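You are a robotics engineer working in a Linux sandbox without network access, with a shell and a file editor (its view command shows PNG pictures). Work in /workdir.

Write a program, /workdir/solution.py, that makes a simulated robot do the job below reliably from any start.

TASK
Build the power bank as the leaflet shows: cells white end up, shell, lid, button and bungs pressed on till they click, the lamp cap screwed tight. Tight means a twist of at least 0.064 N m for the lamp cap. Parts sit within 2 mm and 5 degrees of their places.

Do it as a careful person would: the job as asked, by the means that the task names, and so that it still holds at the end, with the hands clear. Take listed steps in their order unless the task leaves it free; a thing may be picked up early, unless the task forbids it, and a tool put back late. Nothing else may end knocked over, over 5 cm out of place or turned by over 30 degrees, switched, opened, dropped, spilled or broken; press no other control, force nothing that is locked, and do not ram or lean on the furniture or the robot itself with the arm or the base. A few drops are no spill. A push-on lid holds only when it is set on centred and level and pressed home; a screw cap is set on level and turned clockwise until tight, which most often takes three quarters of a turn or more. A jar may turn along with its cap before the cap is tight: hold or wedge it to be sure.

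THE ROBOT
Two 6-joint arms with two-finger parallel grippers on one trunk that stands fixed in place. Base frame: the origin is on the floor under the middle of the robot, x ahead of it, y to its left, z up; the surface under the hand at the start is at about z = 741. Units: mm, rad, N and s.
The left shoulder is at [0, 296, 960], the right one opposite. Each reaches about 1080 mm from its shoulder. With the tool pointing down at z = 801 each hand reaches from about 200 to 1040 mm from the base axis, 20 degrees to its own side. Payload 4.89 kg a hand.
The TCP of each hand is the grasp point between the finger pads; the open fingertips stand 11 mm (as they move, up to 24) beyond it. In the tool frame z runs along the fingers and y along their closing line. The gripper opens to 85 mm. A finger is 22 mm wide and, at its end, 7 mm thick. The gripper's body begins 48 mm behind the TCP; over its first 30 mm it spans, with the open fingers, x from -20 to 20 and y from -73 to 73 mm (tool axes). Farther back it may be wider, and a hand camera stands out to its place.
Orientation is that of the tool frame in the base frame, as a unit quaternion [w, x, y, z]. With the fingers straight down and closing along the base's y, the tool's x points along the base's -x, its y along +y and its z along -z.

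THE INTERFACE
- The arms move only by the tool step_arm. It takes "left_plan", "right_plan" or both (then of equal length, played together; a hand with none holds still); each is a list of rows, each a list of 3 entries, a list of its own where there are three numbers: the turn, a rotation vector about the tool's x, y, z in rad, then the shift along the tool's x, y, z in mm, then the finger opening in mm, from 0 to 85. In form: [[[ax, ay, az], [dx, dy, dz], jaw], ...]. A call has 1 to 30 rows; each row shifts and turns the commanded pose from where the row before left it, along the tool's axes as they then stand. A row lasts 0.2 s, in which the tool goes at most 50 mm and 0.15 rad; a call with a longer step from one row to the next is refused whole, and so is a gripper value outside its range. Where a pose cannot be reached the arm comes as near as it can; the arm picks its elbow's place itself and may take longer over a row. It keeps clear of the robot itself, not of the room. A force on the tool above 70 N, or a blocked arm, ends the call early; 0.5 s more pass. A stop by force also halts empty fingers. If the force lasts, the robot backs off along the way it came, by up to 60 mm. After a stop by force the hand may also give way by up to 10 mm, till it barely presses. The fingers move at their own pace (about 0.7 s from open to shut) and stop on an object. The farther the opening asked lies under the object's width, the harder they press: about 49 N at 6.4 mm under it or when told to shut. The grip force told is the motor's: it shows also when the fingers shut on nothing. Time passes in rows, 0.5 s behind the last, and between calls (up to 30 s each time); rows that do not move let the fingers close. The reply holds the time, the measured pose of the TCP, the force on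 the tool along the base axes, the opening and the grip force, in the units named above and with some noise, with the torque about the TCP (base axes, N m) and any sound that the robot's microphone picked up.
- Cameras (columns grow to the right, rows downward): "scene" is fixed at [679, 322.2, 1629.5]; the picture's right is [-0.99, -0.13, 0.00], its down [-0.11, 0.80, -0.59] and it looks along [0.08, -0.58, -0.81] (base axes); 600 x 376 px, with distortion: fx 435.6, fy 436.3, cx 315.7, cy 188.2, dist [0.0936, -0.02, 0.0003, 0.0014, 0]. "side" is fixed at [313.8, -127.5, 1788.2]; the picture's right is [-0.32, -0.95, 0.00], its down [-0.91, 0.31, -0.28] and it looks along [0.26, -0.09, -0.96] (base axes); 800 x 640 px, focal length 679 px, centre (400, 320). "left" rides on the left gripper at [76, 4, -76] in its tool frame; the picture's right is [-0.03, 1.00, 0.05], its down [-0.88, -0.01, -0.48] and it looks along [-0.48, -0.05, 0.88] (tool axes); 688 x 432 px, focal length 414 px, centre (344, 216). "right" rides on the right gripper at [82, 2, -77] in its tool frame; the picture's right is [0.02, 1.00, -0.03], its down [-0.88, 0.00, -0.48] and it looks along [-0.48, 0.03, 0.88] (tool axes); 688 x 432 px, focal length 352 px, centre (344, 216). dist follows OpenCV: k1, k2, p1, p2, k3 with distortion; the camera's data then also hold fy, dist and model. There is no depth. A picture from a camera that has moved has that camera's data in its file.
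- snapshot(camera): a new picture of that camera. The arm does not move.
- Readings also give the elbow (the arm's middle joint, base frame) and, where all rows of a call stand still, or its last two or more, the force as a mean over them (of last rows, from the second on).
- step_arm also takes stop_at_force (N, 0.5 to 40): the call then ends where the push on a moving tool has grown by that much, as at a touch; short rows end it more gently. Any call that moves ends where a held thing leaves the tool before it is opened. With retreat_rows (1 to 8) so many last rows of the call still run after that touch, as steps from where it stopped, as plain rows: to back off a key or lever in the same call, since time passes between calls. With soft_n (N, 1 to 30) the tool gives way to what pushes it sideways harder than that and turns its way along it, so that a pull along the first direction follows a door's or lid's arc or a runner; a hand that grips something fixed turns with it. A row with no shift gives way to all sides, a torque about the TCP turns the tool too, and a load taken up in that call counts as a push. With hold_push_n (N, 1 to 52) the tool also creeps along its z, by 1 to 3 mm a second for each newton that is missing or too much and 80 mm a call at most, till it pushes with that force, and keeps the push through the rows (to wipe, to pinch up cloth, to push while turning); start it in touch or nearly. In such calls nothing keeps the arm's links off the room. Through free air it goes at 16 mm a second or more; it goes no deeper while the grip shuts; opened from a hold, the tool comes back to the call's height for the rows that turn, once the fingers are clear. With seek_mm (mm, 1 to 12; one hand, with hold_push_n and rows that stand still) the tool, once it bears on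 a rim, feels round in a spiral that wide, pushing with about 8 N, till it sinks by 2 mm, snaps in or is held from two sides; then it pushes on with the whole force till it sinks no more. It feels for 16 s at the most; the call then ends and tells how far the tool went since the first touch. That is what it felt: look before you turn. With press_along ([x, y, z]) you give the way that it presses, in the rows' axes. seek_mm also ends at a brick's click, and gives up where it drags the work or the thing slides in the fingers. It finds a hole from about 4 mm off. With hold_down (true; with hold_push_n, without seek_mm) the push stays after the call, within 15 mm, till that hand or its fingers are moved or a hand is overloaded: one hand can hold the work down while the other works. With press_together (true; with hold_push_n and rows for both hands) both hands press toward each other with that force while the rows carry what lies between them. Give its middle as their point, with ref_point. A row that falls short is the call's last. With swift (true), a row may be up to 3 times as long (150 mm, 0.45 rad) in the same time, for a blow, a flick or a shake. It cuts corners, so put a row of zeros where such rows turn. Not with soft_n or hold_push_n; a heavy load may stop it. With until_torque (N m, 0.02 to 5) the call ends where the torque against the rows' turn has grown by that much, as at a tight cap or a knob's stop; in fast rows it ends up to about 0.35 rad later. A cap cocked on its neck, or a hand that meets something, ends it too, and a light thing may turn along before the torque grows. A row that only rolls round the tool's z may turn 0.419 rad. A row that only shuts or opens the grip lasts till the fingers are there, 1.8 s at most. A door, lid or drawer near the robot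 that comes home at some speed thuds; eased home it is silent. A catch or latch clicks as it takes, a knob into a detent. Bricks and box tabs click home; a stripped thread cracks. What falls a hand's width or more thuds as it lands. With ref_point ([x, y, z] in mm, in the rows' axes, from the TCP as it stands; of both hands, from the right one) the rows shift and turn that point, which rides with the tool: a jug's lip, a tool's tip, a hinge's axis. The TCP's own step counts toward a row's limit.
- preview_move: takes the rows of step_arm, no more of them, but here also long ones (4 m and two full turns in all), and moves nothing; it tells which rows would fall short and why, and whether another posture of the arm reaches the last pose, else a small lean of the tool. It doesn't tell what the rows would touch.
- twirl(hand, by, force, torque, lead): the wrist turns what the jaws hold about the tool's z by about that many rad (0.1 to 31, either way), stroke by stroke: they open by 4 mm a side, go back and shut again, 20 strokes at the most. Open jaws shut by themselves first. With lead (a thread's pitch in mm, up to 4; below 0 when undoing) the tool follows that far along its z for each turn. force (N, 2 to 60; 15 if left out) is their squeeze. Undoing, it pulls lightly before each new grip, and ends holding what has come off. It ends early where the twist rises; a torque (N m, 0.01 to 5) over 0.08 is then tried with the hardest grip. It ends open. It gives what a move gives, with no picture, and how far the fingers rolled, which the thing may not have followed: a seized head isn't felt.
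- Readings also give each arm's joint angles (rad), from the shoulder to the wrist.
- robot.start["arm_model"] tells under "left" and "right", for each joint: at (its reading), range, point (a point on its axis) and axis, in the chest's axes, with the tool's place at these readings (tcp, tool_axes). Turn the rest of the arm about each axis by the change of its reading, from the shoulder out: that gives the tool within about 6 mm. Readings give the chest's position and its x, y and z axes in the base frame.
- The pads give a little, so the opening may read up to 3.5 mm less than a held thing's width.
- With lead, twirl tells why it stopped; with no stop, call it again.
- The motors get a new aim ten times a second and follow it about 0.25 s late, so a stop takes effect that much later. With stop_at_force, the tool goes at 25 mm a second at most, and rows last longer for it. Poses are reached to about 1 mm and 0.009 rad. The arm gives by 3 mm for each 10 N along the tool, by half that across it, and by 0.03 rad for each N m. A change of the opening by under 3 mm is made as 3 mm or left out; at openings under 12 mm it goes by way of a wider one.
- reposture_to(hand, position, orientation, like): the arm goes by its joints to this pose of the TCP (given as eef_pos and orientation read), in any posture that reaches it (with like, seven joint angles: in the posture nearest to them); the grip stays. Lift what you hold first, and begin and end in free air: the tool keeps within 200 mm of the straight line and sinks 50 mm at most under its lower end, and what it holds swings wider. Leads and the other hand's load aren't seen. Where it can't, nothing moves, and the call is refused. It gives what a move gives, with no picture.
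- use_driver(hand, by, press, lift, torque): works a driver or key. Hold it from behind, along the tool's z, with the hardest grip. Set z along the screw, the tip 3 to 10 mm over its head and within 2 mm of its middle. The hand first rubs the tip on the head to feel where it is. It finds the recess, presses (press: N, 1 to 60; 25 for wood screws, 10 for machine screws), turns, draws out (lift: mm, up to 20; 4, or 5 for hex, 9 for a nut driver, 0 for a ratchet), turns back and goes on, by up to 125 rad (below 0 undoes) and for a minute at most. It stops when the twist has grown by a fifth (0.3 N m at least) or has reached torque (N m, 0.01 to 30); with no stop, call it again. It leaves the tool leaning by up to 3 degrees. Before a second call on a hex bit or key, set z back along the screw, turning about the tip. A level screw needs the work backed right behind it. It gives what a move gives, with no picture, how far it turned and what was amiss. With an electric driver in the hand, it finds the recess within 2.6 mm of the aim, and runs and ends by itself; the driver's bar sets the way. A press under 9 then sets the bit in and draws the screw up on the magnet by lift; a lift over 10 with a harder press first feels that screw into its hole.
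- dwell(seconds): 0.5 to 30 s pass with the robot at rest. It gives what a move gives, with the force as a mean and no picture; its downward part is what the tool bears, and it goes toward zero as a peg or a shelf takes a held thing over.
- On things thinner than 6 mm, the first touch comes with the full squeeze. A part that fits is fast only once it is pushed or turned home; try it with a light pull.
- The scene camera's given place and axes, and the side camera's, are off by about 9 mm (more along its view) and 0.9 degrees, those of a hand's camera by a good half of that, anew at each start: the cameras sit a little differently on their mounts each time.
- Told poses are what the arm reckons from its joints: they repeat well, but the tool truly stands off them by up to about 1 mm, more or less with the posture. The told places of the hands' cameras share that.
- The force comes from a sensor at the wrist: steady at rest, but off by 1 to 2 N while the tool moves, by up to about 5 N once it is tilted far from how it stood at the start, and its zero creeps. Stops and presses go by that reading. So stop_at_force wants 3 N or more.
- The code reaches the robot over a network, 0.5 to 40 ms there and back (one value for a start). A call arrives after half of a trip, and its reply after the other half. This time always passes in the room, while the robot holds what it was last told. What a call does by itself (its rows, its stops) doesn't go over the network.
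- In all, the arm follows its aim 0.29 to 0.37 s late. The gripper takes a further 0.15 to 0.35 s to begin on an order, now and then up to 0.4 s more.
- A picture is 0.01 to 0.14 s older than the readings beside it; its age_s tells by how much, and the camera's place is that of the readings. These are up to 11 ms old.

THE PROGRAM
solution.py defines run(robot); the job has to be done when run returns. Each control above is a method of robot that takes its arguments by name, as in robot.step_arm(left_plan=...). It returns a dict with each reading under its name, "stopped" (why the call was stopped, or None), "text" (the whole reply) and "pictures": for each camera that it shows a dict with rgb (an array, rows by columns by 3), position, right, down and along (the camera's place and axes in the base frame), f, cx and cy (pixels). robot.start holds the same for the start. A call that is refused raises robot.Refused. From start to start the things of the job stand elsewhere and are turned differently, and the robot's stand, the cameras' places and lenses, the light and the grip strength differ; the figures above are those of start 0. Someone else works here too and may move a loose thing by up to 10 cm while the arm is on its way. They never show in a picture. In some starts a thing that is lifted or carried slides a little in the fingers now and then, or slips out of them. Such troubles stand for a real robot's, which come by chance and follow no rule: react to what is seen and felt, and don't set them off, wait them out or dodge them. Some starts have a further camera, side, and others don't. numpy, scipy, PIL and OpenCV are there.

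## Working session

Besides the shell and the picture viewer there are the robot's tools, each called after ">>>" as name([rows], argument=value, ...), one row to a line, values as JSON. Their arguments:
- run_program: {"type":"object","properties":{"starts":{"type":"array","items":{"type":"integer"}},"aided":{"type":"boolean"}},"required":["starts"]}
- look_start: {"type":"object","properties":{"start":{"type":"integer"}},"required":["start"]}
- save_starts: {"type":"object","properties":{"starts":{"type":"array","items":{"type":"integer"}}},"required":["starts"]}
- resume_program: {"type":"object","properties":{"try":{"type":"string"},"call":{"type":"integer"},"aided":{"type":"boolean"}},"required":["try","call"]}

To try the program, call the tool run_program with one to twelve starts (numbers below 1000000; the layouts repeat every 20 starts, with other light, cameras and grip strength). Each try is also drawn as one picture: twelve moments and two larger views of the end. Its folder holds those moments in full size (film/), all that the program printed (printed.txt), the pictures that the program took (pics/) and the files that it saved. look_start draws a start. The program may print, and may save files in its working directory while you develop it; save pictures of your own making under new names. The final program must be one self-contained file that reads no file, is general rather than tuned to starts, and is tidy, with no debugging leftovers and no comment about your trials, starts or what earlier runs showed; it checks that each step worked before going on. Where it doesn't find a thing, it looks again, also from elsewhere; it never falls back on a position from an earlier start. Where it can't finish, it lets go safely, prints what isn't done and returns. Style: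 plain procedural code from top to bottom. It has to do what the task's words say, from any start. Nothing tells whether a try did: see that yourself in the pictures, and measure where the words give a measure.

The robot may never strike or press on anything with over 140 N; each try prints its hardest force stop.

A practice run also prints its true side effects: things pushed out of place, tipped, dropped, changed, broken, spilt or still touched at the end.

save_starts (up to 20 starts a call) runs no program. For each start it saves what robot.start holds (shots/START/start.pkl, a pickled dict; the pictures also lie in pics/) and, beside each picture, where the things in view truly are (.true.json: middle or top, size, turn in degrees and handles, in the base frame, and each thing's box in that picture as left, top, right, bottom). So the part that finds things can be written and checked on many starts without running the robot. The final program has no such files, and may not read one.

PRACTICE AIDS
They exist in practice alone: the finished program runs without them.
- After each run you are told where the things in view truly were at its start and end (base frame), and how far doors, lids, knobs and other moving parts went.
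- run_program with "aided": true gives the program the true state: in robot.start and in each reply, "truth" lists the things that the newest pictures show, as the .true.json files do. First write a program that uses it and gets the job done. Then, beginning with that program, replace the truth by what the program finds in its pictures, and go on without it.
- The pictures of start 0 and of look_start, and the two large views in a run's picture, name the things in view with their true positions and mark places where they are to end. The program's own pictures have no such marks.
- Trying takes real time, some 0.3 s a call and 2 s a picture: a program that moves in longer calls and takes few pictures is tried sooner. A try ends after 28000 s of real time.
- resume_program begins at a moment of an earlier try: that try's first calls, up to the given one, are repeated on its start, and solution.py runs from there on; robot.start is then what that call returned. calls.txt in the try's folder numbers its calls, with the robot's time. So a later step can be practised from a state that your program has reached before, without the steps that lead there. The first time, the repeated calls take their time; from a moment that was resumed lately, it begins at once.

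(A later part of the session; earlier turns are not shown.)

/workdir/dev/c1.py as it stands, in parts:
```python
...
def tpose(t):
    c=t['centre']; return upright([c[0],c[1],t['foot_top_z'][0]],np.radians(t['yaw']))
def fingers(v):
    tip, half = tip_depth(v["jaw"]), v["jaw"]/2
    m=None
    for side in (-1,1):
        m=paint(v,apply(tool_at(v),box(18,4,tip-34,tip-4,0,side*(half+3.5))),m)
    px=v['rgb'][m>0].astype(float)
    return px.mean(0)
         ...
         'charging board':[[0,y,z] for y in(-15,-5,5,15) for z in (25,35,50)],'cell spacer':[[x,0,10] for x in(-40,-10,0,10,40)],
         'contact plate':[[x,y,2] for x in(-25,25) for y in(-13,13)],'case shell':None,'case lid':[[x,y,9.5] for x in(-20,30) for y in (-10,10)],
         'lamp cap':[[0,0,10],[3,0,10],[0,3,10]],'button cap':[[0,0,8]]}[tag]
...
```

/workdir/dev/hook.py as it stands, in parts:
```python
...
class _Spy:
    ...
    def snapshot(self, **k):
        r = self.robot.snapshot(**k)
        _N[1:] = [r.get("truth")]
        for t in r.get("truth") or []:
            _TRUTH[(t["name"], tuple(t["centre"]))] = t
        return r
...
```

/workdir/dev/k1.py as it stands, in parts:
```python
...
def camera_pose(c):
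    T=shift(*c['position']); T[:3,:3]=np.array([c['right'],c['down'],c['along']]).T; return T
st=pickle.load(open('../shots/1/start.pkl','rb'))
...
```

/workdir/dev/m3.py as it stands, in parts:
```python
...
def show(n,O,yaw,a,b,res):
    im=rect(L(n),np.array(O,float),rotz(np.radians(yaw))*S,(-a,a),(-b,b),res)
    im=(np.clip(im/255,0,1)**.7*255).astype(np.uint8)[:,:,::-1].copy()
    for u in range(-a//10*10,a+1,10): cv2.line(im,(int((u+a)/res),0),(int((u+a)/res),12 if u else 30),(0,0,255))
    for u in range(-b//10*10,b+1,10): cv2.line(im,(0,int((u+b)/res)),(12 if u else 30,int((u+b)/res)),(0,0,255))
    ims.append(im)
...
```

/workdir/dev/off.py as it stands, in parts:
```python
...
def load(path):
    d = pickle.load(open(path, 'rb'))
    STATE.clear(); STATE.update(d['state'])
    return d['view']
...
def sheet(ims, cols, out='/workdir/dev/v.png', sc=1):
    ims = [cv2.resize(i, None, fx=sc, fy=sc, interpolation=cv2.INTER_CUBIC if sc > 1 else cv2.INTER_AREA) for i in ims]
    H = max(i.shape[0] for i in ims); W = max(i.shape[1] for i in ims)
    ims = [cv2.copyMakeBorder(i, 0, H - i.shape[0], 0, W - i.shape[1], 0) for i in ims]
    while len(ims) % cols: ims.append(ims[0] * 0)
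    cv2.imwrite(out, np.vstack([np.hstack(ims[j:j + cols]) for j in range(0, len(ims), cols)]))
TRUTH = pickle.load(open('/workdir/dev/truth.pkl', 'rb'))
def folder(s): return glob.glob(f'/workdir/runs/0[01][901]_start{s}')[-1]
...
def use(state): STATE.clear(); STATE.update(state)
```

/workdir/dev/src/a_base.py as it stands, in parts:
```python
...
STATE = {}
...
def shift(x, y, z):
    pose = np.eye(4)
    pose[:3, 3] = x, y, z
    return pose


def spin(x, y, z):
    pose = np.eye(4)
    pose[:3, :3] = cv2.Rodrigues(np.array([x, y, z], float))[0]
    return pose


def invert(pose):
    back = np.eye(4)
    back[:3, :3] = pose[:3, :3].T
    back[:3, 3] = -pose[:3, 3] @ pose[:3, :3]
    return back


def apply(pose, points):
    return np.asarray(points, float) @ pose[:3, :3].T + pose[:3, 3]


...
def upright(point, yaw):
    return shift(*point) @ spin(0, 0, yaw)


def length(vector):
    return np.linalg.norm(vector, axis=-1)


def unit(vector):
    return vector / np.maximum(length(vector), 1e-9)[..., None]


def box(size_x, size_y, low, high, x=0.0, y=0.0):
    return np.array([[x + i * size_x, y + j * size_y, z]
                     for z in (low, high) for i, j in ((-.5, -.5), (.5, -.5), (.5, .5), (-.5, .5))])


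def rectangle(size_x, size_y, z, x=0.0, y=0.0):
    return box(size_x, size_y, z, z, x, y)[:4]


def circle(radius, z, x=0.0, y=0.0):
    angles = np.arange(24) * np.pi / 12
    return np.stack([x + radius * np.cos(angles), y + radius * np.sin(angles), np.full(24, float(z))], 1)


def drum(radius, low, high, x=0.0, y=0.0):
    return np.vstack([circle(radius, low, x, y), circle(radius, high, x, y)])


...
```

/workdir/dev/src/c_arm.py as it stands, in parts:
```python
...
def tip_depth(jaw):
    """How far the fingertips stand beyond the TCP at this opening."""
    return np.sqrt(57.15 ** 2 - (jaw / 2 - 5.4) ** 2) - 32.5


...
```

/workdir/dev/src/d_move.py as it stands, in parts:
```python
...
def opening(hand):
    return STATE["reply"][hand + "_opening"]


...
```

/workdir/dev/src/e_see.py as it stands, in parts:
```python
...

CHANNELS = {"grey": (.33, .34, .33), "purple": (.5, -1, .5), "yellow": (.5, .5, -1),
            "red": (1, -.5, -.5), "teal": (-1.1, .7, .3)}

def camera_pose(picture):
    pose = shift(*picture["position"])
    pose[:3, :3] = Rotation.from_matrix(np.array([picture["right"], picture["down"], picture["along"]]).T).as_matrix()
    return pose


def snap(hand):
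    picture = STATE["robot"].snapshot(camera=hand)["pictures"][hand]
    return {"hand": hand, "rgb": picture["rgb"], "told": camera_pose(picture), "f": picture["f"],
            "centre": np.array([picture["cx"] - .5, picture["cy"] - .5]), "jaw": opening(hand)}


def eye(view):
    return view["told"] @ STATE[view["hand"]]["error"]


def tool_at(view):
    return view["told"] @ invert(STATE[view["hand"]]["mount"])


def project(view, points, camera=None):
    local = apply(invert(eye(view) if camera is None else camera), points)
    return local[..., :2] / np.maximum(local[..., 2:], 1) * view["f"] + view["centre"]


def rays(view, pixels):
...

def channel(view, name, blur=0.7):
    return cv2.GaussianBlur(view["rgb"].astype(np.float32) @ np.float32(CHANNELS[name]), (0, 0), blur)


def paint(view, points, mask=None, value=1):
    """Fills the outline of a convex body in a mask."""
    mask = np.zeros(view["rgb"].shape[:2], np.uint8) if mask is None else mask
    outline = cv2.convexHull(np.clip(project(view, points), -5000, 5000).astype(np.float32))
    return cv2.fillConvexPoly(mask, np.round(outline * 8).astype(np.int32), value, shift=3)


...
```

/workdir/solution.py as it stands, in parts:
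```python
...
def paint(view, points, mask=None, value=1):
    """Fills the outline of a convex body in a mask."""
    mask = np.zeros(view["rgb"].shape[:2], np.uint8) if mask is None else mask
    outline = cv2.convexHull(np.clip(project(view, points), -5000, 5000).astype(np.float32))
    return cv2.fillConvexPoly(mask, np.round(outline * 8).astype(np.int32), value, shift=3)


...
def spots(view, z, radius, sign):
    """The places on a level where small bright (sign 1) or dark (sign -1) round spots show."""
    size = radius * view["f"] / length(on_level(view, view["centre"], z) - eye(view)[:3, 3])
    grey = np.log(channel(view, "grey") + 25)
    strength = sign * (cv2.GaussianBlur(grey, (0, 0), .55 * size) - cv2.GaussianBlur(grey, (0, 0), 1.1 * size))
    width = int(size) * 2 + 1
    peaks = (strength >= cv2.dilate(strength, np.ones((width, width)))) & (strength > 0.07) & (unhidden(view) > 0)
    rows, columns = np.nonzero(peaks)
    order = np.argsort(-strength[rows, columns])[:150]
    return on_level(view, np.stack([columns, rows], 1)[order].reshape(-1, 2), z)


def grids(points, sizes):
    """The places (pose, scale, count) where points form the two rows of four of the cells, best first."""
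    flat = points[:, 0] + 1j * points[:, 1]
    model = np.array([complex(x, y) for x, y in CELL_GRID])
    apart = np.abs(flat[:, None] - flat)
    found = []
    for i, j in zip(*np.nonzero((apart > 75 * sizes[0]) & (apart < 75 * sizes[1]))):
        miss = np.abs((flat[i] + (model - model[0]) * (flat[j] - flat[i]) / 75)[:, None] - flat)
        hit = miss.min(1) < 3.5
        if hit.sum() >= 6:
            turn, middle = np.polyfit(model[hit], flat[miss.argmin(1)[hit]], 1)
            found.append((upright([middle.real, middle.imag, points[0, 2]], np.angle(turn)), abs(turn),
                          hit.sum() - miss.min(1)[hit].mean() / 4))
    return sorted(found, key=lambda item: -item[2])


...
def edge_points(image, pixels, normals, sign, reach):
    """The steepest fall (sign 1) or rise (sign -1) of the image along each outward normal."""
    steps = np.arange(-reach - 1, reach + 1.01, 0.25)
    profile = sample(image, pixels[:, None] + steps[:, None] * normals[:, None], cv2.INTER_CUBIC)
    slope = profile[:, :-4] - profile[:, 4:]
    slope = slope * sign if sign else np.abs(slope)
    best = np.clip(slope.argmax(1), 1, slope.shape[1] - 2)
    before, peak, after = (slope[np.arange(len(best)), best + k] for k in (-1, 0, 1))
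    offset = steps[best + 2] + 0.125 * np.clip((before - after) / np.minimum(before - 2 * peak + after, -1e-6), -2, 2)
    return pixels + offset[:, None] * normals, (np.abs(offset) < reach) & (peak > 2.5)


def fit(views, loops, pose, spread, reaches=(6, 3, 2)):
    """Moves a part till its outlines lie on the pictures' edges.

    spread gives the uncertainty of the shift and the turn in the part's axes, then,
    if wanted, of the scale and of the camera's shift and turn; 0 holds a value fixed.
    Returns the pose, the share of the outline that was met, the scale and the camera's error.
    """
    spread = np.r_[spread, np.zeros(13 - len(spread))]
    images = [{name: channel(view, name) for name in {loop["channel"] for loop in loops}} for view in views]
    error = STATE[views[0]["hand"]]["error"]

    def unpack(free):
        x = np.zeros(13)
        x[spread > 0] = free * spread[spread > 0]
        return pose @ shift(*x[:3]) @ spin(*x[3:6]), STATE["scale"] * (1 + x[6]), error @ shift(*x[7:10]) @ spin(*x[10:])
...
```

View /workdir/dev/v.png

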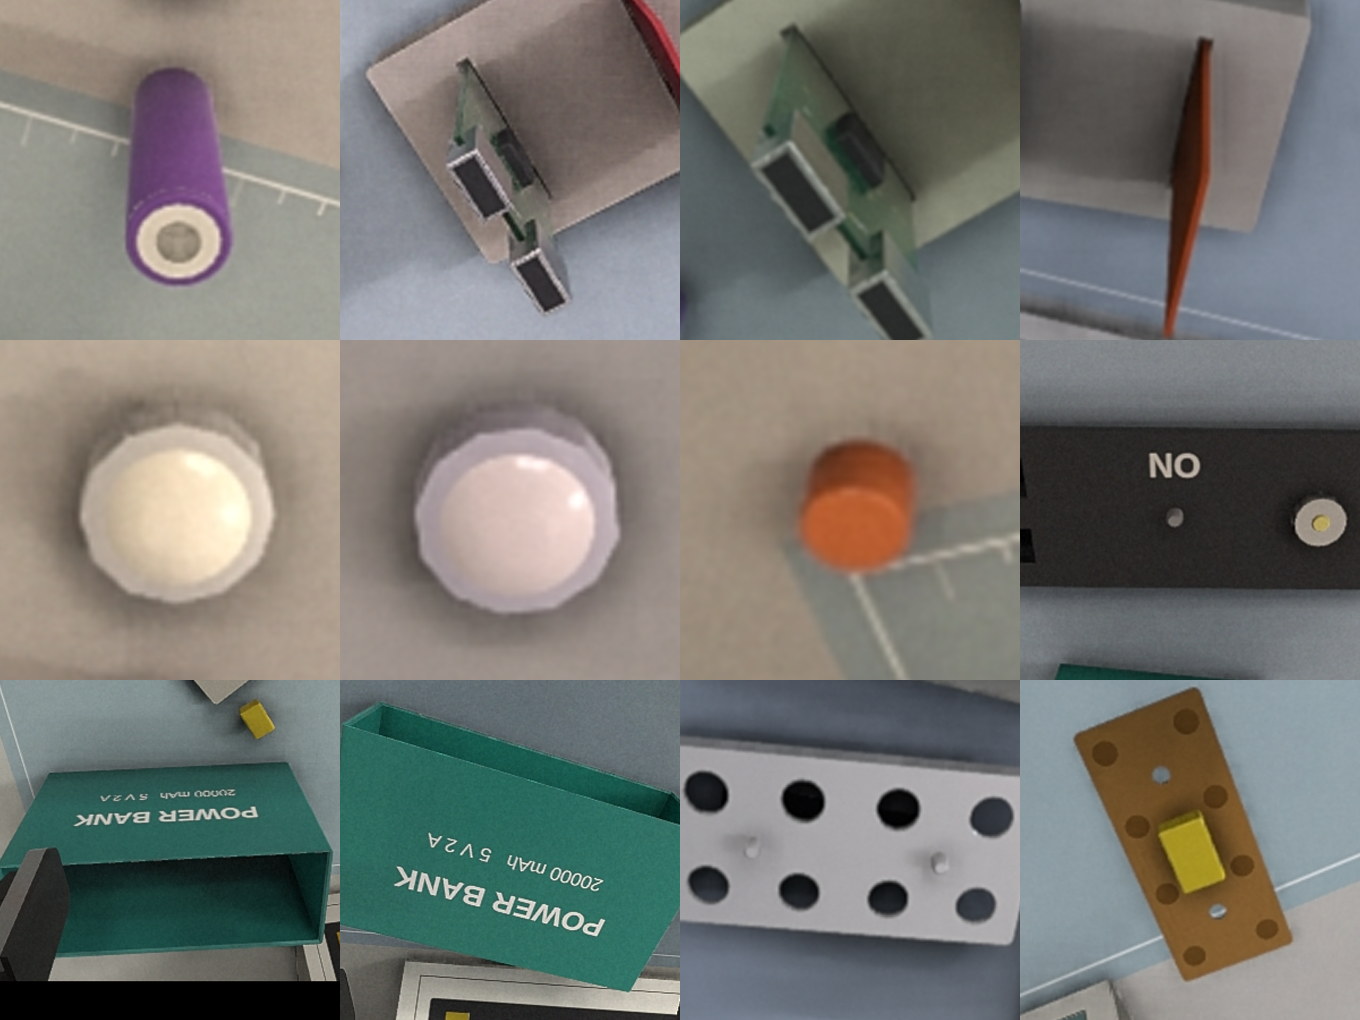

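```bash
cd /workdir/dev; cat > src/b_parts.py <<'EOF'
# ---------------------------------------------------------------- the parts

def loop(points, colour, sign=1, **more):
    """A convex outline; sign tells whether its inside is higher (1) or lower (-1) in that channel."""
    return {"points": points, "channel": colour, "sign": sign, **more}


CELL_GRID = [(x, y) for x in (-37.5, -12.5, 12.5, 37.5) for y in (-13, 13)]
CELLS_X = -17.25        # the middle of the cells on the holder, whose origin is level with its sockets' floors
HOLDER_TOP = 12.1
STANDING = np.eye(4)
ON_END, ON_SIDE, FLIPPED = spin(0, np.pi / 2, 0), spin(-np.pi / 2, 0, 0), spin(np.pi, 0, 0)

# hull: the convex body; colour: its paint; rests: the ways it can lie; turns: into how many
# equal parts its look divides the circle (0: round); loops: the outlines that show on it.
PARTS = {
    "holder": {
        "hull": box(135.6, 50, 0, HOLDER_TOP), "turns": 1,
        "loops": [loop(circle(6.05, 0, x + CELLS_X, y), "grey", well=(HOLDER_TOP, 8.6)) for x, y in CELL_GRID]},
    "cell": {
        "hull": drum(9.2, 0, 65), "colour": "purple", "rests": [ON_END], "turns": 0,
        "loops": [loop(drum(9.2, 0, 64.6), "purple"), loop(circle(7.3, 65), "grey")]},
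    "divider": {
        "hull": box(1.8, 42, 0, 62), "colour": "red", "rests": [STANDING, ON_END], "turns": 2,
        "loops": [loop(box(1.8, 42, 0, 62), "red")]},
    "board": {
        "hull": box(7, 42, 0, 73), "turns": 2,
        "loops": [loop(rectangle(5, 12, 73, 0, y), "grey", -1, round=1) for y in (-12, 12)]},
    "spacer": {
        "hull": box(100, 49, 0, 10), "turns": 2,
        "loops": [loop(circle(5, 10, x, y), "grey", -1) for x, y in CELL_GRID]},
    "plate": {
        "hull": box(92, 40, 0, 2), "colour": "orange", "rests": [STANDING], "turns": 2,
        "loops": [loop(box(92, 40, 0, 2), "warm", round=4), loop(box(22, 14, 2, 10), "lemon", round=2)]},
    "shell": {
        "hull": box(141, 55, 0, 80), "colour": "teal", "rests": [STANDING, ON_SIDE], "turns": 2,
        "loops": [loop(box(141, 55, 0, 80), "teal")]},
    "lid": {
        "hull": box(141, 55, 6, 9.5), "colour": "black", "rests": [STANDING], "turns": 1,
        "loops": [loop(box(141, 55, 6.5, 9.5), "grey", -1, round=4), loop(circle(9, 17, -45), "grey")]},
    "button": {
        "hull": drum(7.5, 0, 10), "colour": "orange", "rests": [STANDING, ON_END], "turns": 0,
        "loops": [loop(drum(7.5, 0, 10), "warm")]},
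    "cap": {
        "hull": drum(14, 0, 12), "turns": 0,
        "loops": [loop(circle(13.8, 12), "grey")]},
    "bung": {
        "hull": box(12, 18, 4, 12), "colour": "yellow", "rests": [STANDING], "turns": 2,
        "loops": [loop(box(12, 18, 4, 12), "warm", round=2)]},
}


EOF
python3 - <<'EOF'
s=open('src/e_see.py').read()
a=s.index('CHANNELS ='); b=s.index('def camera_pose')
s=s[:a]+'''CHANNELS = {"grey": (.33, .34, .33), "purple": (.5, -1, .5), "warm": (.7, .3, -1), "lemon": (-.6, 1.3, -.7),
            "red": (1, -.7, -.3), "teal": (-1.1, .8, .3)}
PAINTS = {"purple": (245, 295, .3), "red": (-25, 24, .4), "orange": (0, 40, .4), "yellow": (39, 66, .5),
          "teal": (150, 204, .38)}       # least and greatest hue, least saturation


'''+s[b:]
a=s.index('def snap(hand)'); b=s.index('def eye(view)')
s=s[:a]+'''def snap(hand):
    picture = STATE["robot"].snapshot(camera=hand)["pictures"][hand]
    return balanced({"hand": hand, "rgb": picture["rgb"], "told": camera_pose(picture), "f": picture["f"],
                     "centre": np.array([picture["cx"] - .5, picture["cy"] - .5]), "jaw": opening(hand)})


def balanced(view):
    """The view rid of its colour cast, which the grey fingers show in the camera's first pictures."""
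    arm = STATE[view["hand"]]
    if arm["load"] is None and view["jaw"] > 80:
        tip, mask = tip_depth(view["jaw"]), None
        for y in (-46, 46):
            mask = paint(view, apply(tool_at(view), box(16, 3, tip - 34, tip - 12, 0, y)), mask)
        arm["white"] = np.median(view["rgb"][mask > 0].reshape(-1, 3), 0) * 0 + view["rgb"][mask > 0].mean(0)
    view["rgb"] = view["rgb"].astype(np.float32) * np.float32(arm["white"].mean() / arm["white"])
    return view


'''+s[b:]
s=s.replace('''def channel(view, name, blur=0.7):
    return cv2.GaussianBlur(view["rgb"].astype(np.float32) @ np.float32(CHANNELS[name]), (0, 0), blur)
''','''def channel(view, name):
    if name not in view:
        view[name] = cv2.GaussianBlur(view["rgb"] @ np.float32(CHANNELS[name]), (0, 0), 0.7)
    return view[name]
''')
open('src/e_see.py','w').write(s)
EOF
grep -n "channel(view" src/*.py
```

```text
src/e_see.py:62:def channel(view, name):
src/e_see.py:94:    grey = np.log(channel(view, "grey") + 25)
src/e_see.py:165:    images = [{name: channel(view, name) for name in {loop["channel"] for loop in loops}} for view in views]
src/f_setup.py:28:    grey = channel(view, "grey", 1.0)
```

```bash
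cd /workdir/dev; cat > src/e_see.py <<'EOF'
# ---------------------------------------------------------------- pictures

CHANNELS = {"grey": (.33, .34, .33), "purple": (.5, -1, .5), "warm": (.7, .3, -1), "lemon": (-.6, 1.3, -.7),
            "red": (1, -.7, -.3), "teal": (-1.1, .8, .3)}
PAINTS = {"purple": (245, 295, .3), "red": (-25, 24, .4), "orange": (0, 40, .4), "yellow": (39, 66, .5),
          "teal": (150, 204, .38)}       # least and greatest hue, least saturation


def camera_pose(picture):
    pose = shift(*picture["position"])
    pose[:3, :3] = Rotation.from_matrix(np.array([picture["right"], picture["down"], picture["along"]]).T).as_matrix()
    return pose


def snap(hand):
    picture = STATE["robot"].snapshot(camera=hand)["pictures"][hand]
    return prepared({"hand": hand, "rgb": picture["rgb"], "told": camera_pose(picture), "f": picture["f"],
                     "centre": np.array([picture["cx"] - .5, picture["cy"] - .5]), "jaw": opening(hand)})


def prepared(view):
    """Masks the hand's own fingers and takes out the colour cast, which their grey shows."""
    arm, tool = STATE[view["hand"]], tool_at(view)
    tip, half = tip_depth(view["jaw"]), view["jaw"] / 2
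    pads, free = None, np.zeros(view["rgb"].shape[:2], np.uint8)
    free[2:-2, 2:-2] = 1
    for side in (-1, 1):
        pads = paint(view, apply(tool, box(16, 3, tip - 34, tip - 12, 0, side * (half + 3.5))), pads)
        pad = box(23.5, 9, tip - 40, tip, 0, side * (half + 3.9))
        link = np.vstack([box(20, 12, tip - 9, tip - 6, 0, side * (half + 8)),
                          box(26, 24, tip - 50, tip - 38, 0, side * (half + 11))])
        knuckle = np.vstack([box(34, 22, tip - 52, tip - 42, 0, side * (half + 11)),
                             box(40, 60, -66, -50, 0, side * 45)])
        for body in (pad, link, knuckle):
            paint(view, apply(tool, body), free, 0)
    white = arm.setdefault("white", view["rgb"][pads > 0].mean(0))
    return {**view, "rgb": view["rgb"] * np.float32(white.mean() / white), "free": free}


def eye(view):
    return view["told"] @ STATE[view["hand"]]["error"]


def tool_at(view):
    return view["told"] @ invert(STATE[view["hand"]]["mount"])


def project(view, points, camera=None):
    local = apply(invert(eye(view) if camera is None else camera), points)
    return local[..., :2] / np.maximum(local[..., 2:], 1) * view["f"] + view["centre"]


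def on_level(view, pixels, z):
    flat = (np.asarray(pixels, float) - view["centre"]) / view["f"]
    camera = eye(view)
    way = np.concatenate([flat, np.ones(flat.shape[:-1] + (1,))], -1) @ camera[:3, :3].T
    return camera[:3, 3] + way * (z - camera[2, 3]) / np.minimum(way[..., 2:], -0.05)


def sample(image, pixels, how=cv2.INTER_LINEAR):
    grid = np.asarray(pixels, np.float32)
    flat = grid.reshape(-1, 1, 2) if grid.ndim < 3 else grid
    return cv2.remap(image, flat, None, how).reshape(grid.shape[:-1] + image.shape[2:])


def shows(view, points):
    """Which of the points lie in the picture and clear of the fingers."""
    return sample(view["free"], project(view, points), cv2.INTER_NEAREST) > 0


def channel(view, name):
    if name not in view:
        view[name] = cv2.GaussianBlur(view["rgb"] @ np.float32(CHANNELS[name]), (0, 0), 0.7)
    return view[name]


def silhouette(view, points):
    return cv2.convexHull(np.clip(project(view, points), -5000, 5000).astype(np.float32))


def paint(view, points, mask=None, value=1):
    """Fills the outline of a convex body in a mask."""
    mask = np.zeros(view["rgb"].shape[:2], np.uint8) if mask is None else mask
    return cv2.fillConvexPoly(mask, np.round(silhouette(view, points) * 8).astype(np.int32), value, shift=3)


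def painted(view, colour):
    """The mask of the pixels that have this colour."""
    if "hsv" not in view:
        view["hsv"] = cv2.cvtColor(cv2.GaussianBlur(view["rgb"], (0, 0), 0.7), cv2.COLOR_RGB2HSV)
    hue, saturation, value = np.moveaxis(view["hsv"], 2, 0)
    if colour == "black":
        return (value < 0.52 * np.median(value)) & (saturation < 0.35) & (view["free"] > 0)
    low, high, least = PAINTS[colour]
    return ((hue - low) % 360 < high - low) & (saturation > least) & (saturation * value > 9) & (view["free"] > 0)


def spots(view, z, radius, sign):
    """The places on a level where small bright (sign 1) or dark (sign -1) round spots show."""
    size = radius * view["f"] / length(on_level(view, view["centre"], z) - eye(view)[:3, 3])
    grey = np.log(channel(view, "grey") + 25)
    strength = sign * (cv2.GaussianBlur(grey, (0, 0), .55 * size) - cv2.GaussianBlur(grey, (0, 0), 1.1 * size))
    width = int(size) * 2 + 1
    peaks = (strength >= cv2.dilate(strength, np.ones((width, width)))) & (strength > 0.045) & (view["free"] > 0)
    rows, columns = np.nonzero(peaks)
    order = np.argsort(-strength[rows, columns])[:150]
    return on_level(view, np.stack([columns, rows], 1)[order].reshape(-1, 2), z)


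def grids(points, sizes):
    """The places (pose, scale, count) where points form the two rows of four of the cells, best first."""
    flat = points[:, 0] + 1j * points[:, 1]
    model = np.array([complex(x, y) for x, y in CELL_GRID])
    apart = np.abs(flat[:, None] - flat)
    found = []
    for i, j in zip(*np.nonzero((apart > 75 * sizes[0]) & (apart < 75 * sizes[1]))):
        miss = np.abs((flat[i] + (model - model[0]) * (flat[j] - flat[i]) / 75)[:, None] - flat)
        hit = miss.min(1) < 3.5
        if hit.sum() >= 6:
            turn, middle = np.polyfit(model[hit], flat[miss.argmin(1)[hit]], 1)
            found.append((upright([middle.real, middle.imag, points[0, 2]], np.angle(turn)), abs(turn),
                          hit.sum() - miss.min(1)[hit].mean() / 4))
    return sorted(found, key=lambda item: -item[2])


def outline_samples(view, camera, pose, size, loops):
    """Points on a part's outlines with their outward directions in the picture, loop by loop."""
    source = apply(invert(pose), camera[:3, 3]) / size
    for loop in loops:
        corners = loop["points"]
        if np.ptp(corners[:, 2]) == 0 and source[2] < corners[0, 2] + 0.15 * length(source):
            continue
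        pixels = project(view, apply(pose, corners * size), camera).astype(np.float32)
        order = cv2.convexHull(pixels, returnPoints=False).ravel()
        points, normals = [], []
        for i, j in zip(order, np.roll(order, -1)):
            span = length(corners[j] - corners[i])
            trim = min(loop.get("round", 0) / span, 0.4)
            count = int(np.clip(span / 2.5, 1, 24))
            t = trim + (1 - 2 * trim) * (np.arange(count)[:, None] + .5) / count
            points += list(corners[i] * (1 - t) + corners[j] * t)
            normals += [unit((pixels[j] - pixels[i])[::-1] * [1, -1])] * count
        points, normals = np.array(points), np.array(normals)
        seen = sample(view["free"], project(view, apply(pose, points * size), camera), cv2.INTER_NEAREST) > 0
        if "well" in loop:
            depth, radius = loop["well"]
            mouth = points + (source - points) * depth / (source[2] - points[:, 2:])
            seen &= length((mouth - corners.mean(0))[:, :2]) < radius
        if seen.any():
            yield points[seen], normals[seen], loop


def edge_points(image, pixels, normals, sign, reach):
    """The steepest fall (sign 1) or rise (sign -1) of the image along each outward normal."""
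    steps = np.arange(-reach - 1, reach + 1.01, 0.25)
    profile = sample(image, pixels[:, None] + steps[:, None] * normals[:, None], cv2.INTER_CUBIC)
    slope = sign * (profile[:, :-4] - profile[:, 4:])
    best = np.clip(slope.argmax(1), 1, slope.shape[1] - 2)
    before, peak, after = (slope[np.arange(len(best)), best + k] for k in (-1, 0, 1))
    offset = steps[best + 2] + 0.125 * np.clip((before - after) / np.minimum(before - 2 * peak + after, -1e-6), -2, 2)
    return pixels + offset[:, None] * normals, (np.abs(offset) < reach) & (peak > 3.5)


def fit(views, loops, pose, spread, reaches=(6, 3, 2)):
    """Moves a part till its outlines lie on the pictures' edges.

    spread gives the uncertainty of the shift and the turn in the part's axes, then,
    if wanted, of the scale and of the camera's shift and turn; 0 holds a value fixed.
    Returns the pose, the share of the outline that was met, the scale and the camera's error.
    """
    spread = np.r_[spread, np.zeros(13 - len(spread))]

    def unpack(free):
        x = np.zeros(13)
        x[spread > 0] = free * spread[spread > 0]
        return pose @ shift(*x[:3]) @ spin(*x[3:6]), STATE["scale"] * (1 + x[6]), shift(*x[7:10]) @ spin(*x[10:])

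    def misses(free):
        place, size, off = unpack(free)
        return np.concatenate([((project(view, apply(place, points * size), camera @ off) - edges) * normals).sum(1)
                               for view, camera, points, edges, normals in matches])

    free = np.zeros((spread > 0).sum())
    for reach in reaches:
        place, size, off = unpack(free)
        matches, total = [], 0
        for view in views:
            camera, found = eye(view) @ off, []
            for points, normals, loop in outline_samples(view, camera, place, size, loops):
                pixels = project(view, apply(place, points * size), camera)
                edges, good = edge_points(channel(view, loop["channel"]), pixels, normals, loop["sign"], reach)
                found.append((points[good], edges[good], normals[good]))
                total += len(points)
            if found:
                matches.append((view, eye(view), *map(np.concatenate, zip(*found))))
        if sum(len(match[2]) for match in matches) < max(8, total / 5):
            return pose, 0.0, STATE["scale"], np.eye(4)
        soft = max(0.5, reach / 4)
        free = least_squares(lambda x: np.r_[soft * np.arcsinh(misses(x) / soft), 0.6 * x], free,
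                             loss="soft_l1", f_scale=2 * soft, max_nfev=12, xtol=1e-3).x
    place, size, off = unpack(free)
    return place, (np.abs(misses(free)) < 1).sum() / total, size, off


EOF
cat >> off.py <<'EOF'
def views(s, tag=None):
    out = []; white = {}
    for f in sorted(glob.glob(folder(s) + '/v*.pkl')):
        d = pickle.load(open(f, 'rb'))
        t = d['state'].get('tag') or 'calib'
        h = d['view']['hand']
        if h not in white or tag is None or t == tag or (not isinstance(tag, str) and t in tag):
            use(d['state'])
            if h in white: STATE[h]['white'] = white[h]
            v = prepared(d['view']); white[h] = STATE[h]['white']
            if tag is None or t == tag or (not isinstance(tag, str) and t in tag):
                out.append((t, v, d['state']))
    return out
def bgr(view): return np.ascontiguousarray(np.clip(view['rgb'][..., ::-1], 0, 255).astype(np.uint8))
NAMES = {'purple cell': 'cell', 'fibre divider': 'divider', 'charging board': 'board', 'cell spacer': 'spacer', 'contact plate': 'plate', 'case shell': 'shell', 'case lid': 'lid', 'lamp cap': 'cap', 'button cap': 'button'}
def tpose(t):
    c = t['centre']; return upright([c[0], c[1], t['foot_top_z'][0]], np.radians(t['yaw']))
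def draw(im, view, loops, pose, col=(0, 0, 255), k=1, o=(0, 0)):
    for pts, n, l in outline_samples(view, eye(view), pose, STATE['scale'], loops):
        for p in (project(view, apply(pose, pts * STATE['scale'])) - o + .5) * k - .5:
            cv2.circle(im, (int(p[0] * 8), int(p[1] * 8)), 8, col, -1, cv2.LINE_AA, 3)
def crop(view, loops, pose, r, n=340):
    c = apply(pose, np.vstack([l['points'] for l in loops]).mean(0) * STATE['scale']); x, y = project(view, c); k = n / 2 / r
    M = np.array([[k, 0, -(x - r - .5) * k - .5], [0, k, -(y - r - .5) * k - .5]])
    im = cv2.warpAffine(bgr(view), M, (n, n), flags=cv2.INTER_CUBIC); draw(im, view, loops, pose, k=k, o=(x - r, y - r)); return im
EOF
cat > c2.py <<'EOF'
# per-loop dims from close-up + survey + calib views: for each loop free z and size
exec(open('off.py').read())
rows={}
for s in range(20,40,2):
    V=[(t,v,st) for t,v,st in views(s) if v['hand']=='right']
    use(V[-1][2]); sc=STATE['scale']
    table=min(t['foot_top_z'][0] for t in TRUTH[s-20])
    print(s,'disc-table %.1f'%(STATE['right']['holder'][2,3]-table),'scale %.3f'%sc, 'true %.3f'%(TRUTH[s-20][[t['name'] for t in TRUTH[s-20]].index('case lid')]['size'][0]/141))
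    for t in TRUTH[s-20]:
        k=NAMES[t['name']]
        if k=='shell' or not any(tt==t['name'] for tt,v,st in V): continue
        P=tpose(t); vs=[v for tt,v,st in V if shows(v,np.array([t['centre']])).all() and length(eye(v)[:3,3]-t['centre'])<380]
        if len(vs)<2: continue
        for i,l in enumerate(PARTS[k]['loops']):
            ls=[l]
            if k in('spacer','board'):
                if i: continue
                ls=PARTS[k]['loops']
            tilt=0.05 if k in('divider','board') else 0
            p,sh,size,_=fit(vs,ls,P,[3,3,5,0,tilt,0.05*(PARTS[k]['turns']>0),0.2],(5,3,2,2))
            z=l['points'][:,2].max()
            rows.setdefault((k,i),[]).append((size/sc,(p[2,3]+z*size-P[2,3])/sc,(p[2,3]+l['points'][:,2].min()*size-P[2,3])/sc,sh,*(invert(P)@p)[:2,3]))
for k,r in rows.items(): print(k,len(r),np.median(r,0),np.std(r,0))
EOF
python3 c2.py
```

```text
20 disc-table 11.5 scale 0.926 true 0.922
22 disc-table 12.4 scale 0.978 true 0.979
24 disc-table 12.8 scale 1.021 true 1.021
26 disc-table 11.7 scale 0.962 true 0.965
28 disc-table 11.0 scale 0.939 true 0.936
30 disc-table 13.4 scale 1.020 true 1.021
32 disc-table 11.7 scale 0.951 true 0.950
34 disc-table 12.8 scale 0.986 true 0.986
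36 disc-table 12.3 scale 0.989 true 0.993
38 disc-table 12.8 scale 1.025 true 1.021
('cell', 0) 49 [ 0.98 64.2   0.98  0.78  0.07  0.06] [0.01 0.91 1.14 0.14 0.67 0.64]
('cell', 1) 49 [ 0.98 63.94 63.94  1.    0.04  0.04] [0.01 0.56 0.56 0.03 0.52 0.62]
('plate', 0) 6 [ 0.99  1.65 -0.34  0.95  0.16  0.06] [0.   0.49 0.49 0.03 0.57 0.43]
('plate', 1) 6 [0.98 9.85 2.   0.94 0.07 0.07] [0.   0.55 0.56 0.03 0.6  0.57]
('lid', 0) 8 [ 1.   10.48  7.45  0.73  0.2  -0.23] [0.01 1.5  1.52 0.06 0.54 0.61]
('lid', 1) 8 [ 0.93 17.22 17.22  0.99  0.39 -0.13] [0.01 0.69 0.69 0.04 0.78 0.34]
('cap', 0) 9 [ 1.01 11.05 11.05  0.95  0.04  0.13] [0.   0.34 0.34 0.04 0.63 0.45]
('button', 0) 8 [ 0.95  9.6   0.02  0.97  0.03 -0.26] [0.01 0.55 0.59 0.05 0.32 0.71]
('board', 0) 6 [ 1.   73.19 73.19  0.94  2.67  0.53] [0.01 0.59 0.59 0.07 1.68 1.16]
('spacer', 0) 7 [ 1.01  9.92  9.92  0.61 -0.44 -0.06] [0.01 0.71 0.71 0.09 0.74 0.76]
('divider', 0) 2 [ 0.99 62.49  1.35  0.65  1.36 -0.23] [0.01 0.68 0.3  0.08 0.32 0.76]
```

```bash
cd /workdir/dev; python3 - <<'EOF'
s=open('src/b_parts.py').read()
s=s.replace('drum(9.2, 0, 65)','drum(9, 0, 65)').replace('loop(drum(9.2, 0, 64.6), "purple"), loop(circle(7.3, 65), "grey")','loop(drum(9, 0.5, 64), "purple"), loop(circle(7.15, 64), "grey")')
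s=s.replace('box(92, 40, 0, 2)','box(91.3, 39.7, 0, 1.7)').replace('box(22, 14, 2, 10)','box(21.6, 13.7, 2, 9.9)').replace('circle(9, 17, -45)','circle(8.4, 17.2, -45)').replace('circle(13.8, 12)','circle(13.9, 11)').replace('drum(7.5, 0, 10)','drum(7.15, 0, 9.6)').replace('drum(14, 0, 12)','drum(14, 0, 11)')
open('src/b_parts.py','w').write(s)
EOF
cat > c3.py <<'EOF'
exec(open('off.py').read())
def resid(v,loops,p):
    out=[]
    for pts,n,l in outline_samples(v,eye(v),p,STATE['scale'],loops):
        W=apply(p,pts*STATE['scale']); px=project(v,W)
        e,g=edge_points(channel(v,l['channel']),px,n,l['sign'],4)
        mm=((e-px)*n).sum(1)*length(W-eye(v)[:3,3])/v['f']/STATE['scale']
        d=pts-l['points'].mean(0); ax=np.abs(d[:,0])/np.ptp(l['points'][:,0])>np.abs(d[:,1])/np.ptp(l['points'][:,1])
        out.append([np.median(mm[g&ax]) if (g&ax).any() else np.nan,np.median(mm[g&~ax]) if (g&~ax).any() else np.nan])
    return out
rows={}; ims=[]
extra={'lid':[loop(rectangle(6.5,14,9.5,56,y),'grey',-1,round=1) for y in(-12,12)]+[loop(circle(2.5,14,5),'grey')],
 'spacer':[loop(rectangle(100,49,10),'grey',round=4)],'plate':[loop(circle(2.5,1.7,x),'warm',-1) for x in(-25,25)]}
for s in range(20,40):
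    for tt,v,st in views(s,list(NAMES)):
        use(st); k=NAMES[tt]
        if k in('shell',) or v['hand']=='left': continue
        t=min([t for t in TRUTH[s-20] if t['name']==tt],key=lambda t:length(np.array(t['centre'][:2])-tool_at(v)[:2,3]))
        P=tpose(t); tilt=0.05 if k in('divider','board') else 0
        p,sh,size,_=fit([v],PARTS[k]['loops'],P,[3,3,0.5,0,tilt,0.05*(PARTS[k]['turns']>0)],(6,3,2))
        L=PARTS[k]['loops']+extra.get(k,[])
        r=resid(v,L,p)
        if len(r)==len(L): rows.setdefault(k,[]).append(r)
        rows.setdefault(k+'_share',[]).append(sh)
        if s in(24,33) and k in('board','lid','spacer','divider'): ims.append(crop(v,L,p,{'lid':130,'spacer':90}.get(k,60)))
for k,r in sorted(rows.items()): print(k,len(r),np.nanmedian(r,0).round(2).tolist() if 'share' not in k else np.sort(r).round(2)[:8])
sheet(ims,3)
EOF
python3 c3.py
```

```text
board 9 [[-0.13, 0.03], [-0.14, 0.01]]
board_share 9 [0.88 1.   1.   1.   1.   1.   1.   1.  ]
button 20 [[0.05, -0.01]]
button_share 20 [0.57 0.9  0.93 0.93 0.93 0.93 0.93 0.93]
cap 19 [[-0.02, -0.02]]
cap_share 20 [0.   0.46 0.92 0.92 0.92 0.92 0.96 0.96]
cell 20 [[0.04, -0.08], [0.0, 0.02]]
cell_share 20 [0.78 0.89 0.95 0.96 0.97 0.97 0.98 0.99]
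divider 3 [[-0.11, -0.01]]
divider_share 3 [0.74 0.83 0.85]
lid 17 [[-0.0, 0.12], [1.64, -0.31], [-0.42, -0.64], [-0.43, -0.65], [0.09, 0.05]]
lid_share 19 [0.   0.47 0.56 0.57 0.6  0.65 0.66 0.69]
plate 13 [[0.12, -0.11], [-0.13, -0.01], [-0.28, -0.27], [-0.22, -0.25]]
plate_share 13 [0.91 0.94 0.94 0.94 0.95 0.95 0.95 0.96]
spacer 11 [[0.48, 0.41], [0.37, 0.34], [0.51, 0.35], [0.48, 0.37], [0.48, 0.4], [0.55, 0.39], [0.53, 0.49], [0.54, 0.57], [-0.41, 0.17]]
spacer_share 11 [0.5  0.51 0.53 0.55 0.55 0.57 0.58 0.59]
```

View /workdir/dev/v.png

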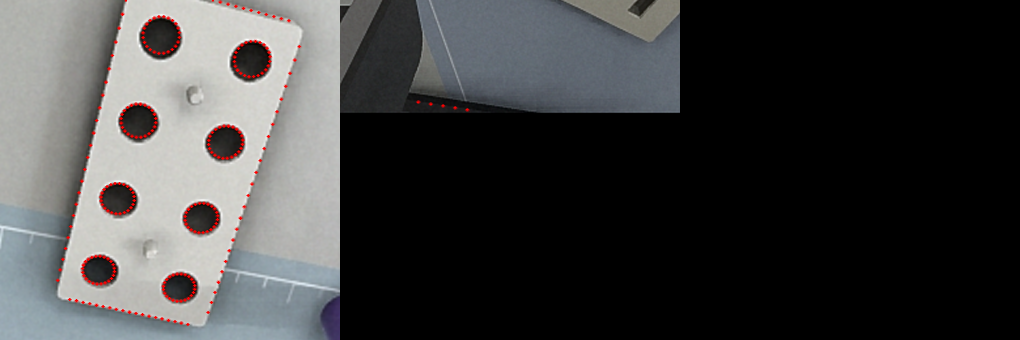

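```bash
cd /workdir/dev; sed -i 's/circle(5, 10, x, y)/circle(5.45, 10, x, y)/; s/box(100, 49, 0, 10)/box(99.2, 49.3, 0, 10)/' src/b_parts.py; cat > c4.py <<'EOF'
exec(open('off.py').read())
from scipy.optimize import least_squares
R={}
ims=[]
for s in range(20,40):
    V=[(t,v,st) for t,v,st in views(s) if v['hand']=='right']
    use(V[-1][2]); sc=STATE['scale']
    t=[t for t in TRUTH[s-20] if t['name']=='case lid'][0]
    P=tpose(t); P[2,3]=STATE['right']['holder'][2,3]-12.3-10*(sc-1)
    vs=[v for tt,v,st in V if shows(v,np.array([t['centre']])).all() and length(eye(v)[:3,3]-t['centre'])<400]
    if len(vs)<2: continue
    p,sh,size,_=fit(vs,PARTS['lid']['loops'][:1],P,[3,3,0,0,0,0.05],(5,3,2,2))
    for name,l in dict(neck=loop(circle(8.4,17.2,-45),'grey'),stem=loop(circle(2.5,14,5),'grey'),slot=loop(rectangle(5.7,12.7,9.5,56,12),'grey',-1,round=1),slot2=loop(rectangle(5.7,12.7,9.5,56,-12),'grey',-1,round=1)).items():
        q,sh2,size,_=fit(vs,[l],p,[3,3,3,0,0,0],(5,3,2,2))
        R.setdefault(name,[]).append([*(apply(invert(p)@q,l['points'].mean(0)*sc)/sc),sh2])
    if s in(34,30,36): ims.append(crop([v for tt,v,st in V if tt=='case lid'][0],PARTS['lid']['loops'],p,150,450))
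for k,r in R.items(): print(k,len(r),np.median(r,0),np.std(r,0))
sheet(ims,3)
EOF
python3 c4.py
```

```text
neck 15 [-42.02  -0.1   17.03   0.97] [0.47 0.41 0.49 0.06]
stem 15 [ 4.82 -0.22 16.35  0.67] [0.5  0.6  0.81 0.04]
slot 15 [56.07 11.75 11.27  0.96] [0.67 0.4  0.93 0.06]
slot2 15 [ 56.13 -12.08  11.56   0.95] [0.73 0.44 1.21 0.05]
```

View /workdir/dev/v.png

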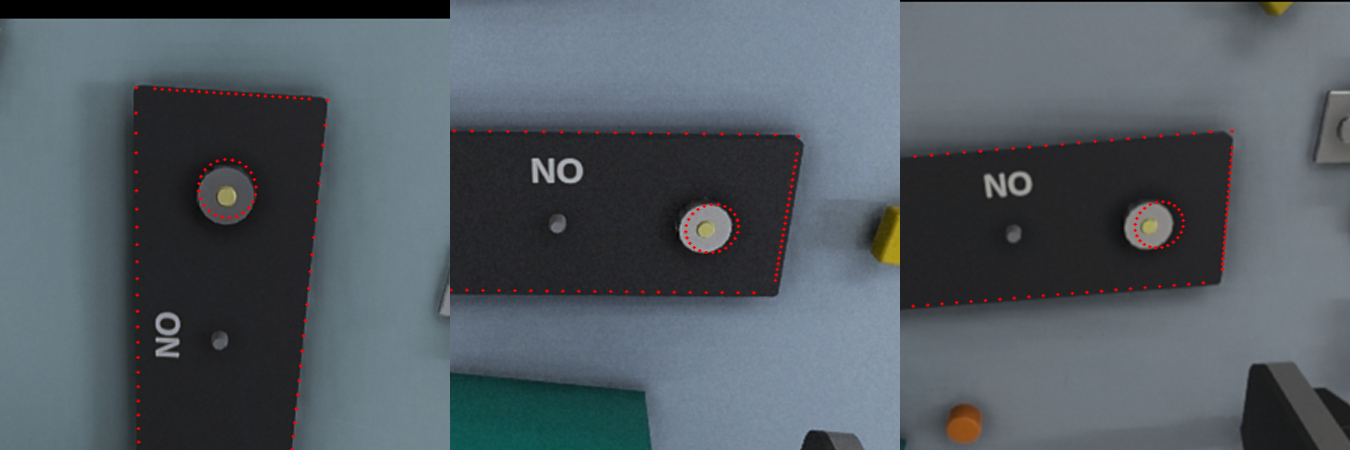

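```bash
cd /workdir/dev; python3 - <<'EOF'
s=open('src/b_parts.py').read()
s=s.replace('box(141, 55, 6, 9.5)','box(141, 55, 6, 11)').replace('[loop(box(141, 55, 6.5, 9.5), "grey", -1, round=4), loop(circle(8.4, 17.2, -45), "grey")]','[loop(box(141, 55, 7, 11), "grey", -1, round=4), loop(circle(8.7, 17, -42), "grey")]')
open('src/b_parts.py','w').write(s)
EOF
cat > c5.py <<'EOF'
exec(open('off.py').read())
D=[]
for s in range(20,40,2):
    V=[(t,v,st) for t,v,st in views(s) if v['hand']=='right']
    use(V[-1][2]); sc=STATE['scale']
    t=[t for t in TRUTH[s-20] if t['name']=='case lid'][0]
    P=tpose(t); P[2,3]=STATE['right']['holder'][2,3]-12.3-10*(sc-1)
    vs=[v for tt,v,st in V if shows(v,np.array([t['centre']])).all() and length(eye(v)[:3,3]-t['centre'])<400]
    if len(vs)>=2: D.append((dict(STATE),P,vs))
def score(L,W,z0,z1,r,a,zn):
    out=[]
    for st,P,vs in D:
        use(st); out.append(fit(vs,[loop(box(L,W,z0,z1),'grey',-1,round=4),loop(circle(r,zn,a),'grey')],P,[3,3,0.3,0,0,0.05],(3,2))[1])
    return np.mean(out)
x=[141,55,7,11,8.7,-42,17]; best=score(*x); print(best)
for it in range(2):
  for i in range(7):
    for d in((-1,1,-2,2) if i==2 else (-.5,.5) if it==0 else(-.25,.25)):
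        y=list(x); y[i]+=d; b=score(*y)
        if b>best+0.002: x,best=y,b
  print(x,best)
EOF
python3 c5.py
```

```text
0.7527958549397503
[141, 55.5, 6, 11.5, 8.2, -42, 17] 0.8290284041714618
[141, 55.5, 6, 11.75, 8.45, -42.25, 17] 0.848601117409708
```

```bash
cd /workdir/dev; python3 - <<'EOF'
s=open('src/b_parts.py').read()
s=s.replace('box(141, 55, 6, 11)','box(141, 55.5, 6, 11.5)').replace('[loop(box(141, 55, 7, 11), "grey", -1, round=4), loop(circle(8.7, 17, -42), "grey")]','[loop(box(141, 55.5, 6, 11.5), "grey", -1, round=4), loop(circle(8.45, 17, -42.2), "grey")]')
open('src/b_parts.py','w').write(s)
EOF
cat > c6.py <<'EOF'
exec(open('off.py').read())
ims=[]
for s in (20,24,25,29,31,33,35,38):
    V=views(s,'survey'); use(V[3][2])
    X,Y=np.meshgrid(np.arange(380,-380,-2.),np.arange(-60,200,2.))
    L=STATE['bench']@shift(0,198,0)@spin(1.03,0,0)
    W=np.where((Y>0)[...,None],apply(L,np.stack([X,Y,0*X],-1)),apply(STATE['bench'],np.stack([X,Y+198,0*X],-1)))
    for t,v,st in V[2:4]:
        im=sample(bgr(v),project(v,W)); im[30,::4]=(0,0,255); im[::4,190]=(0,0,255); ims.append(im)
sheet(ims,4)
EOF
python3 c6.py
```

```text
(no output)
```

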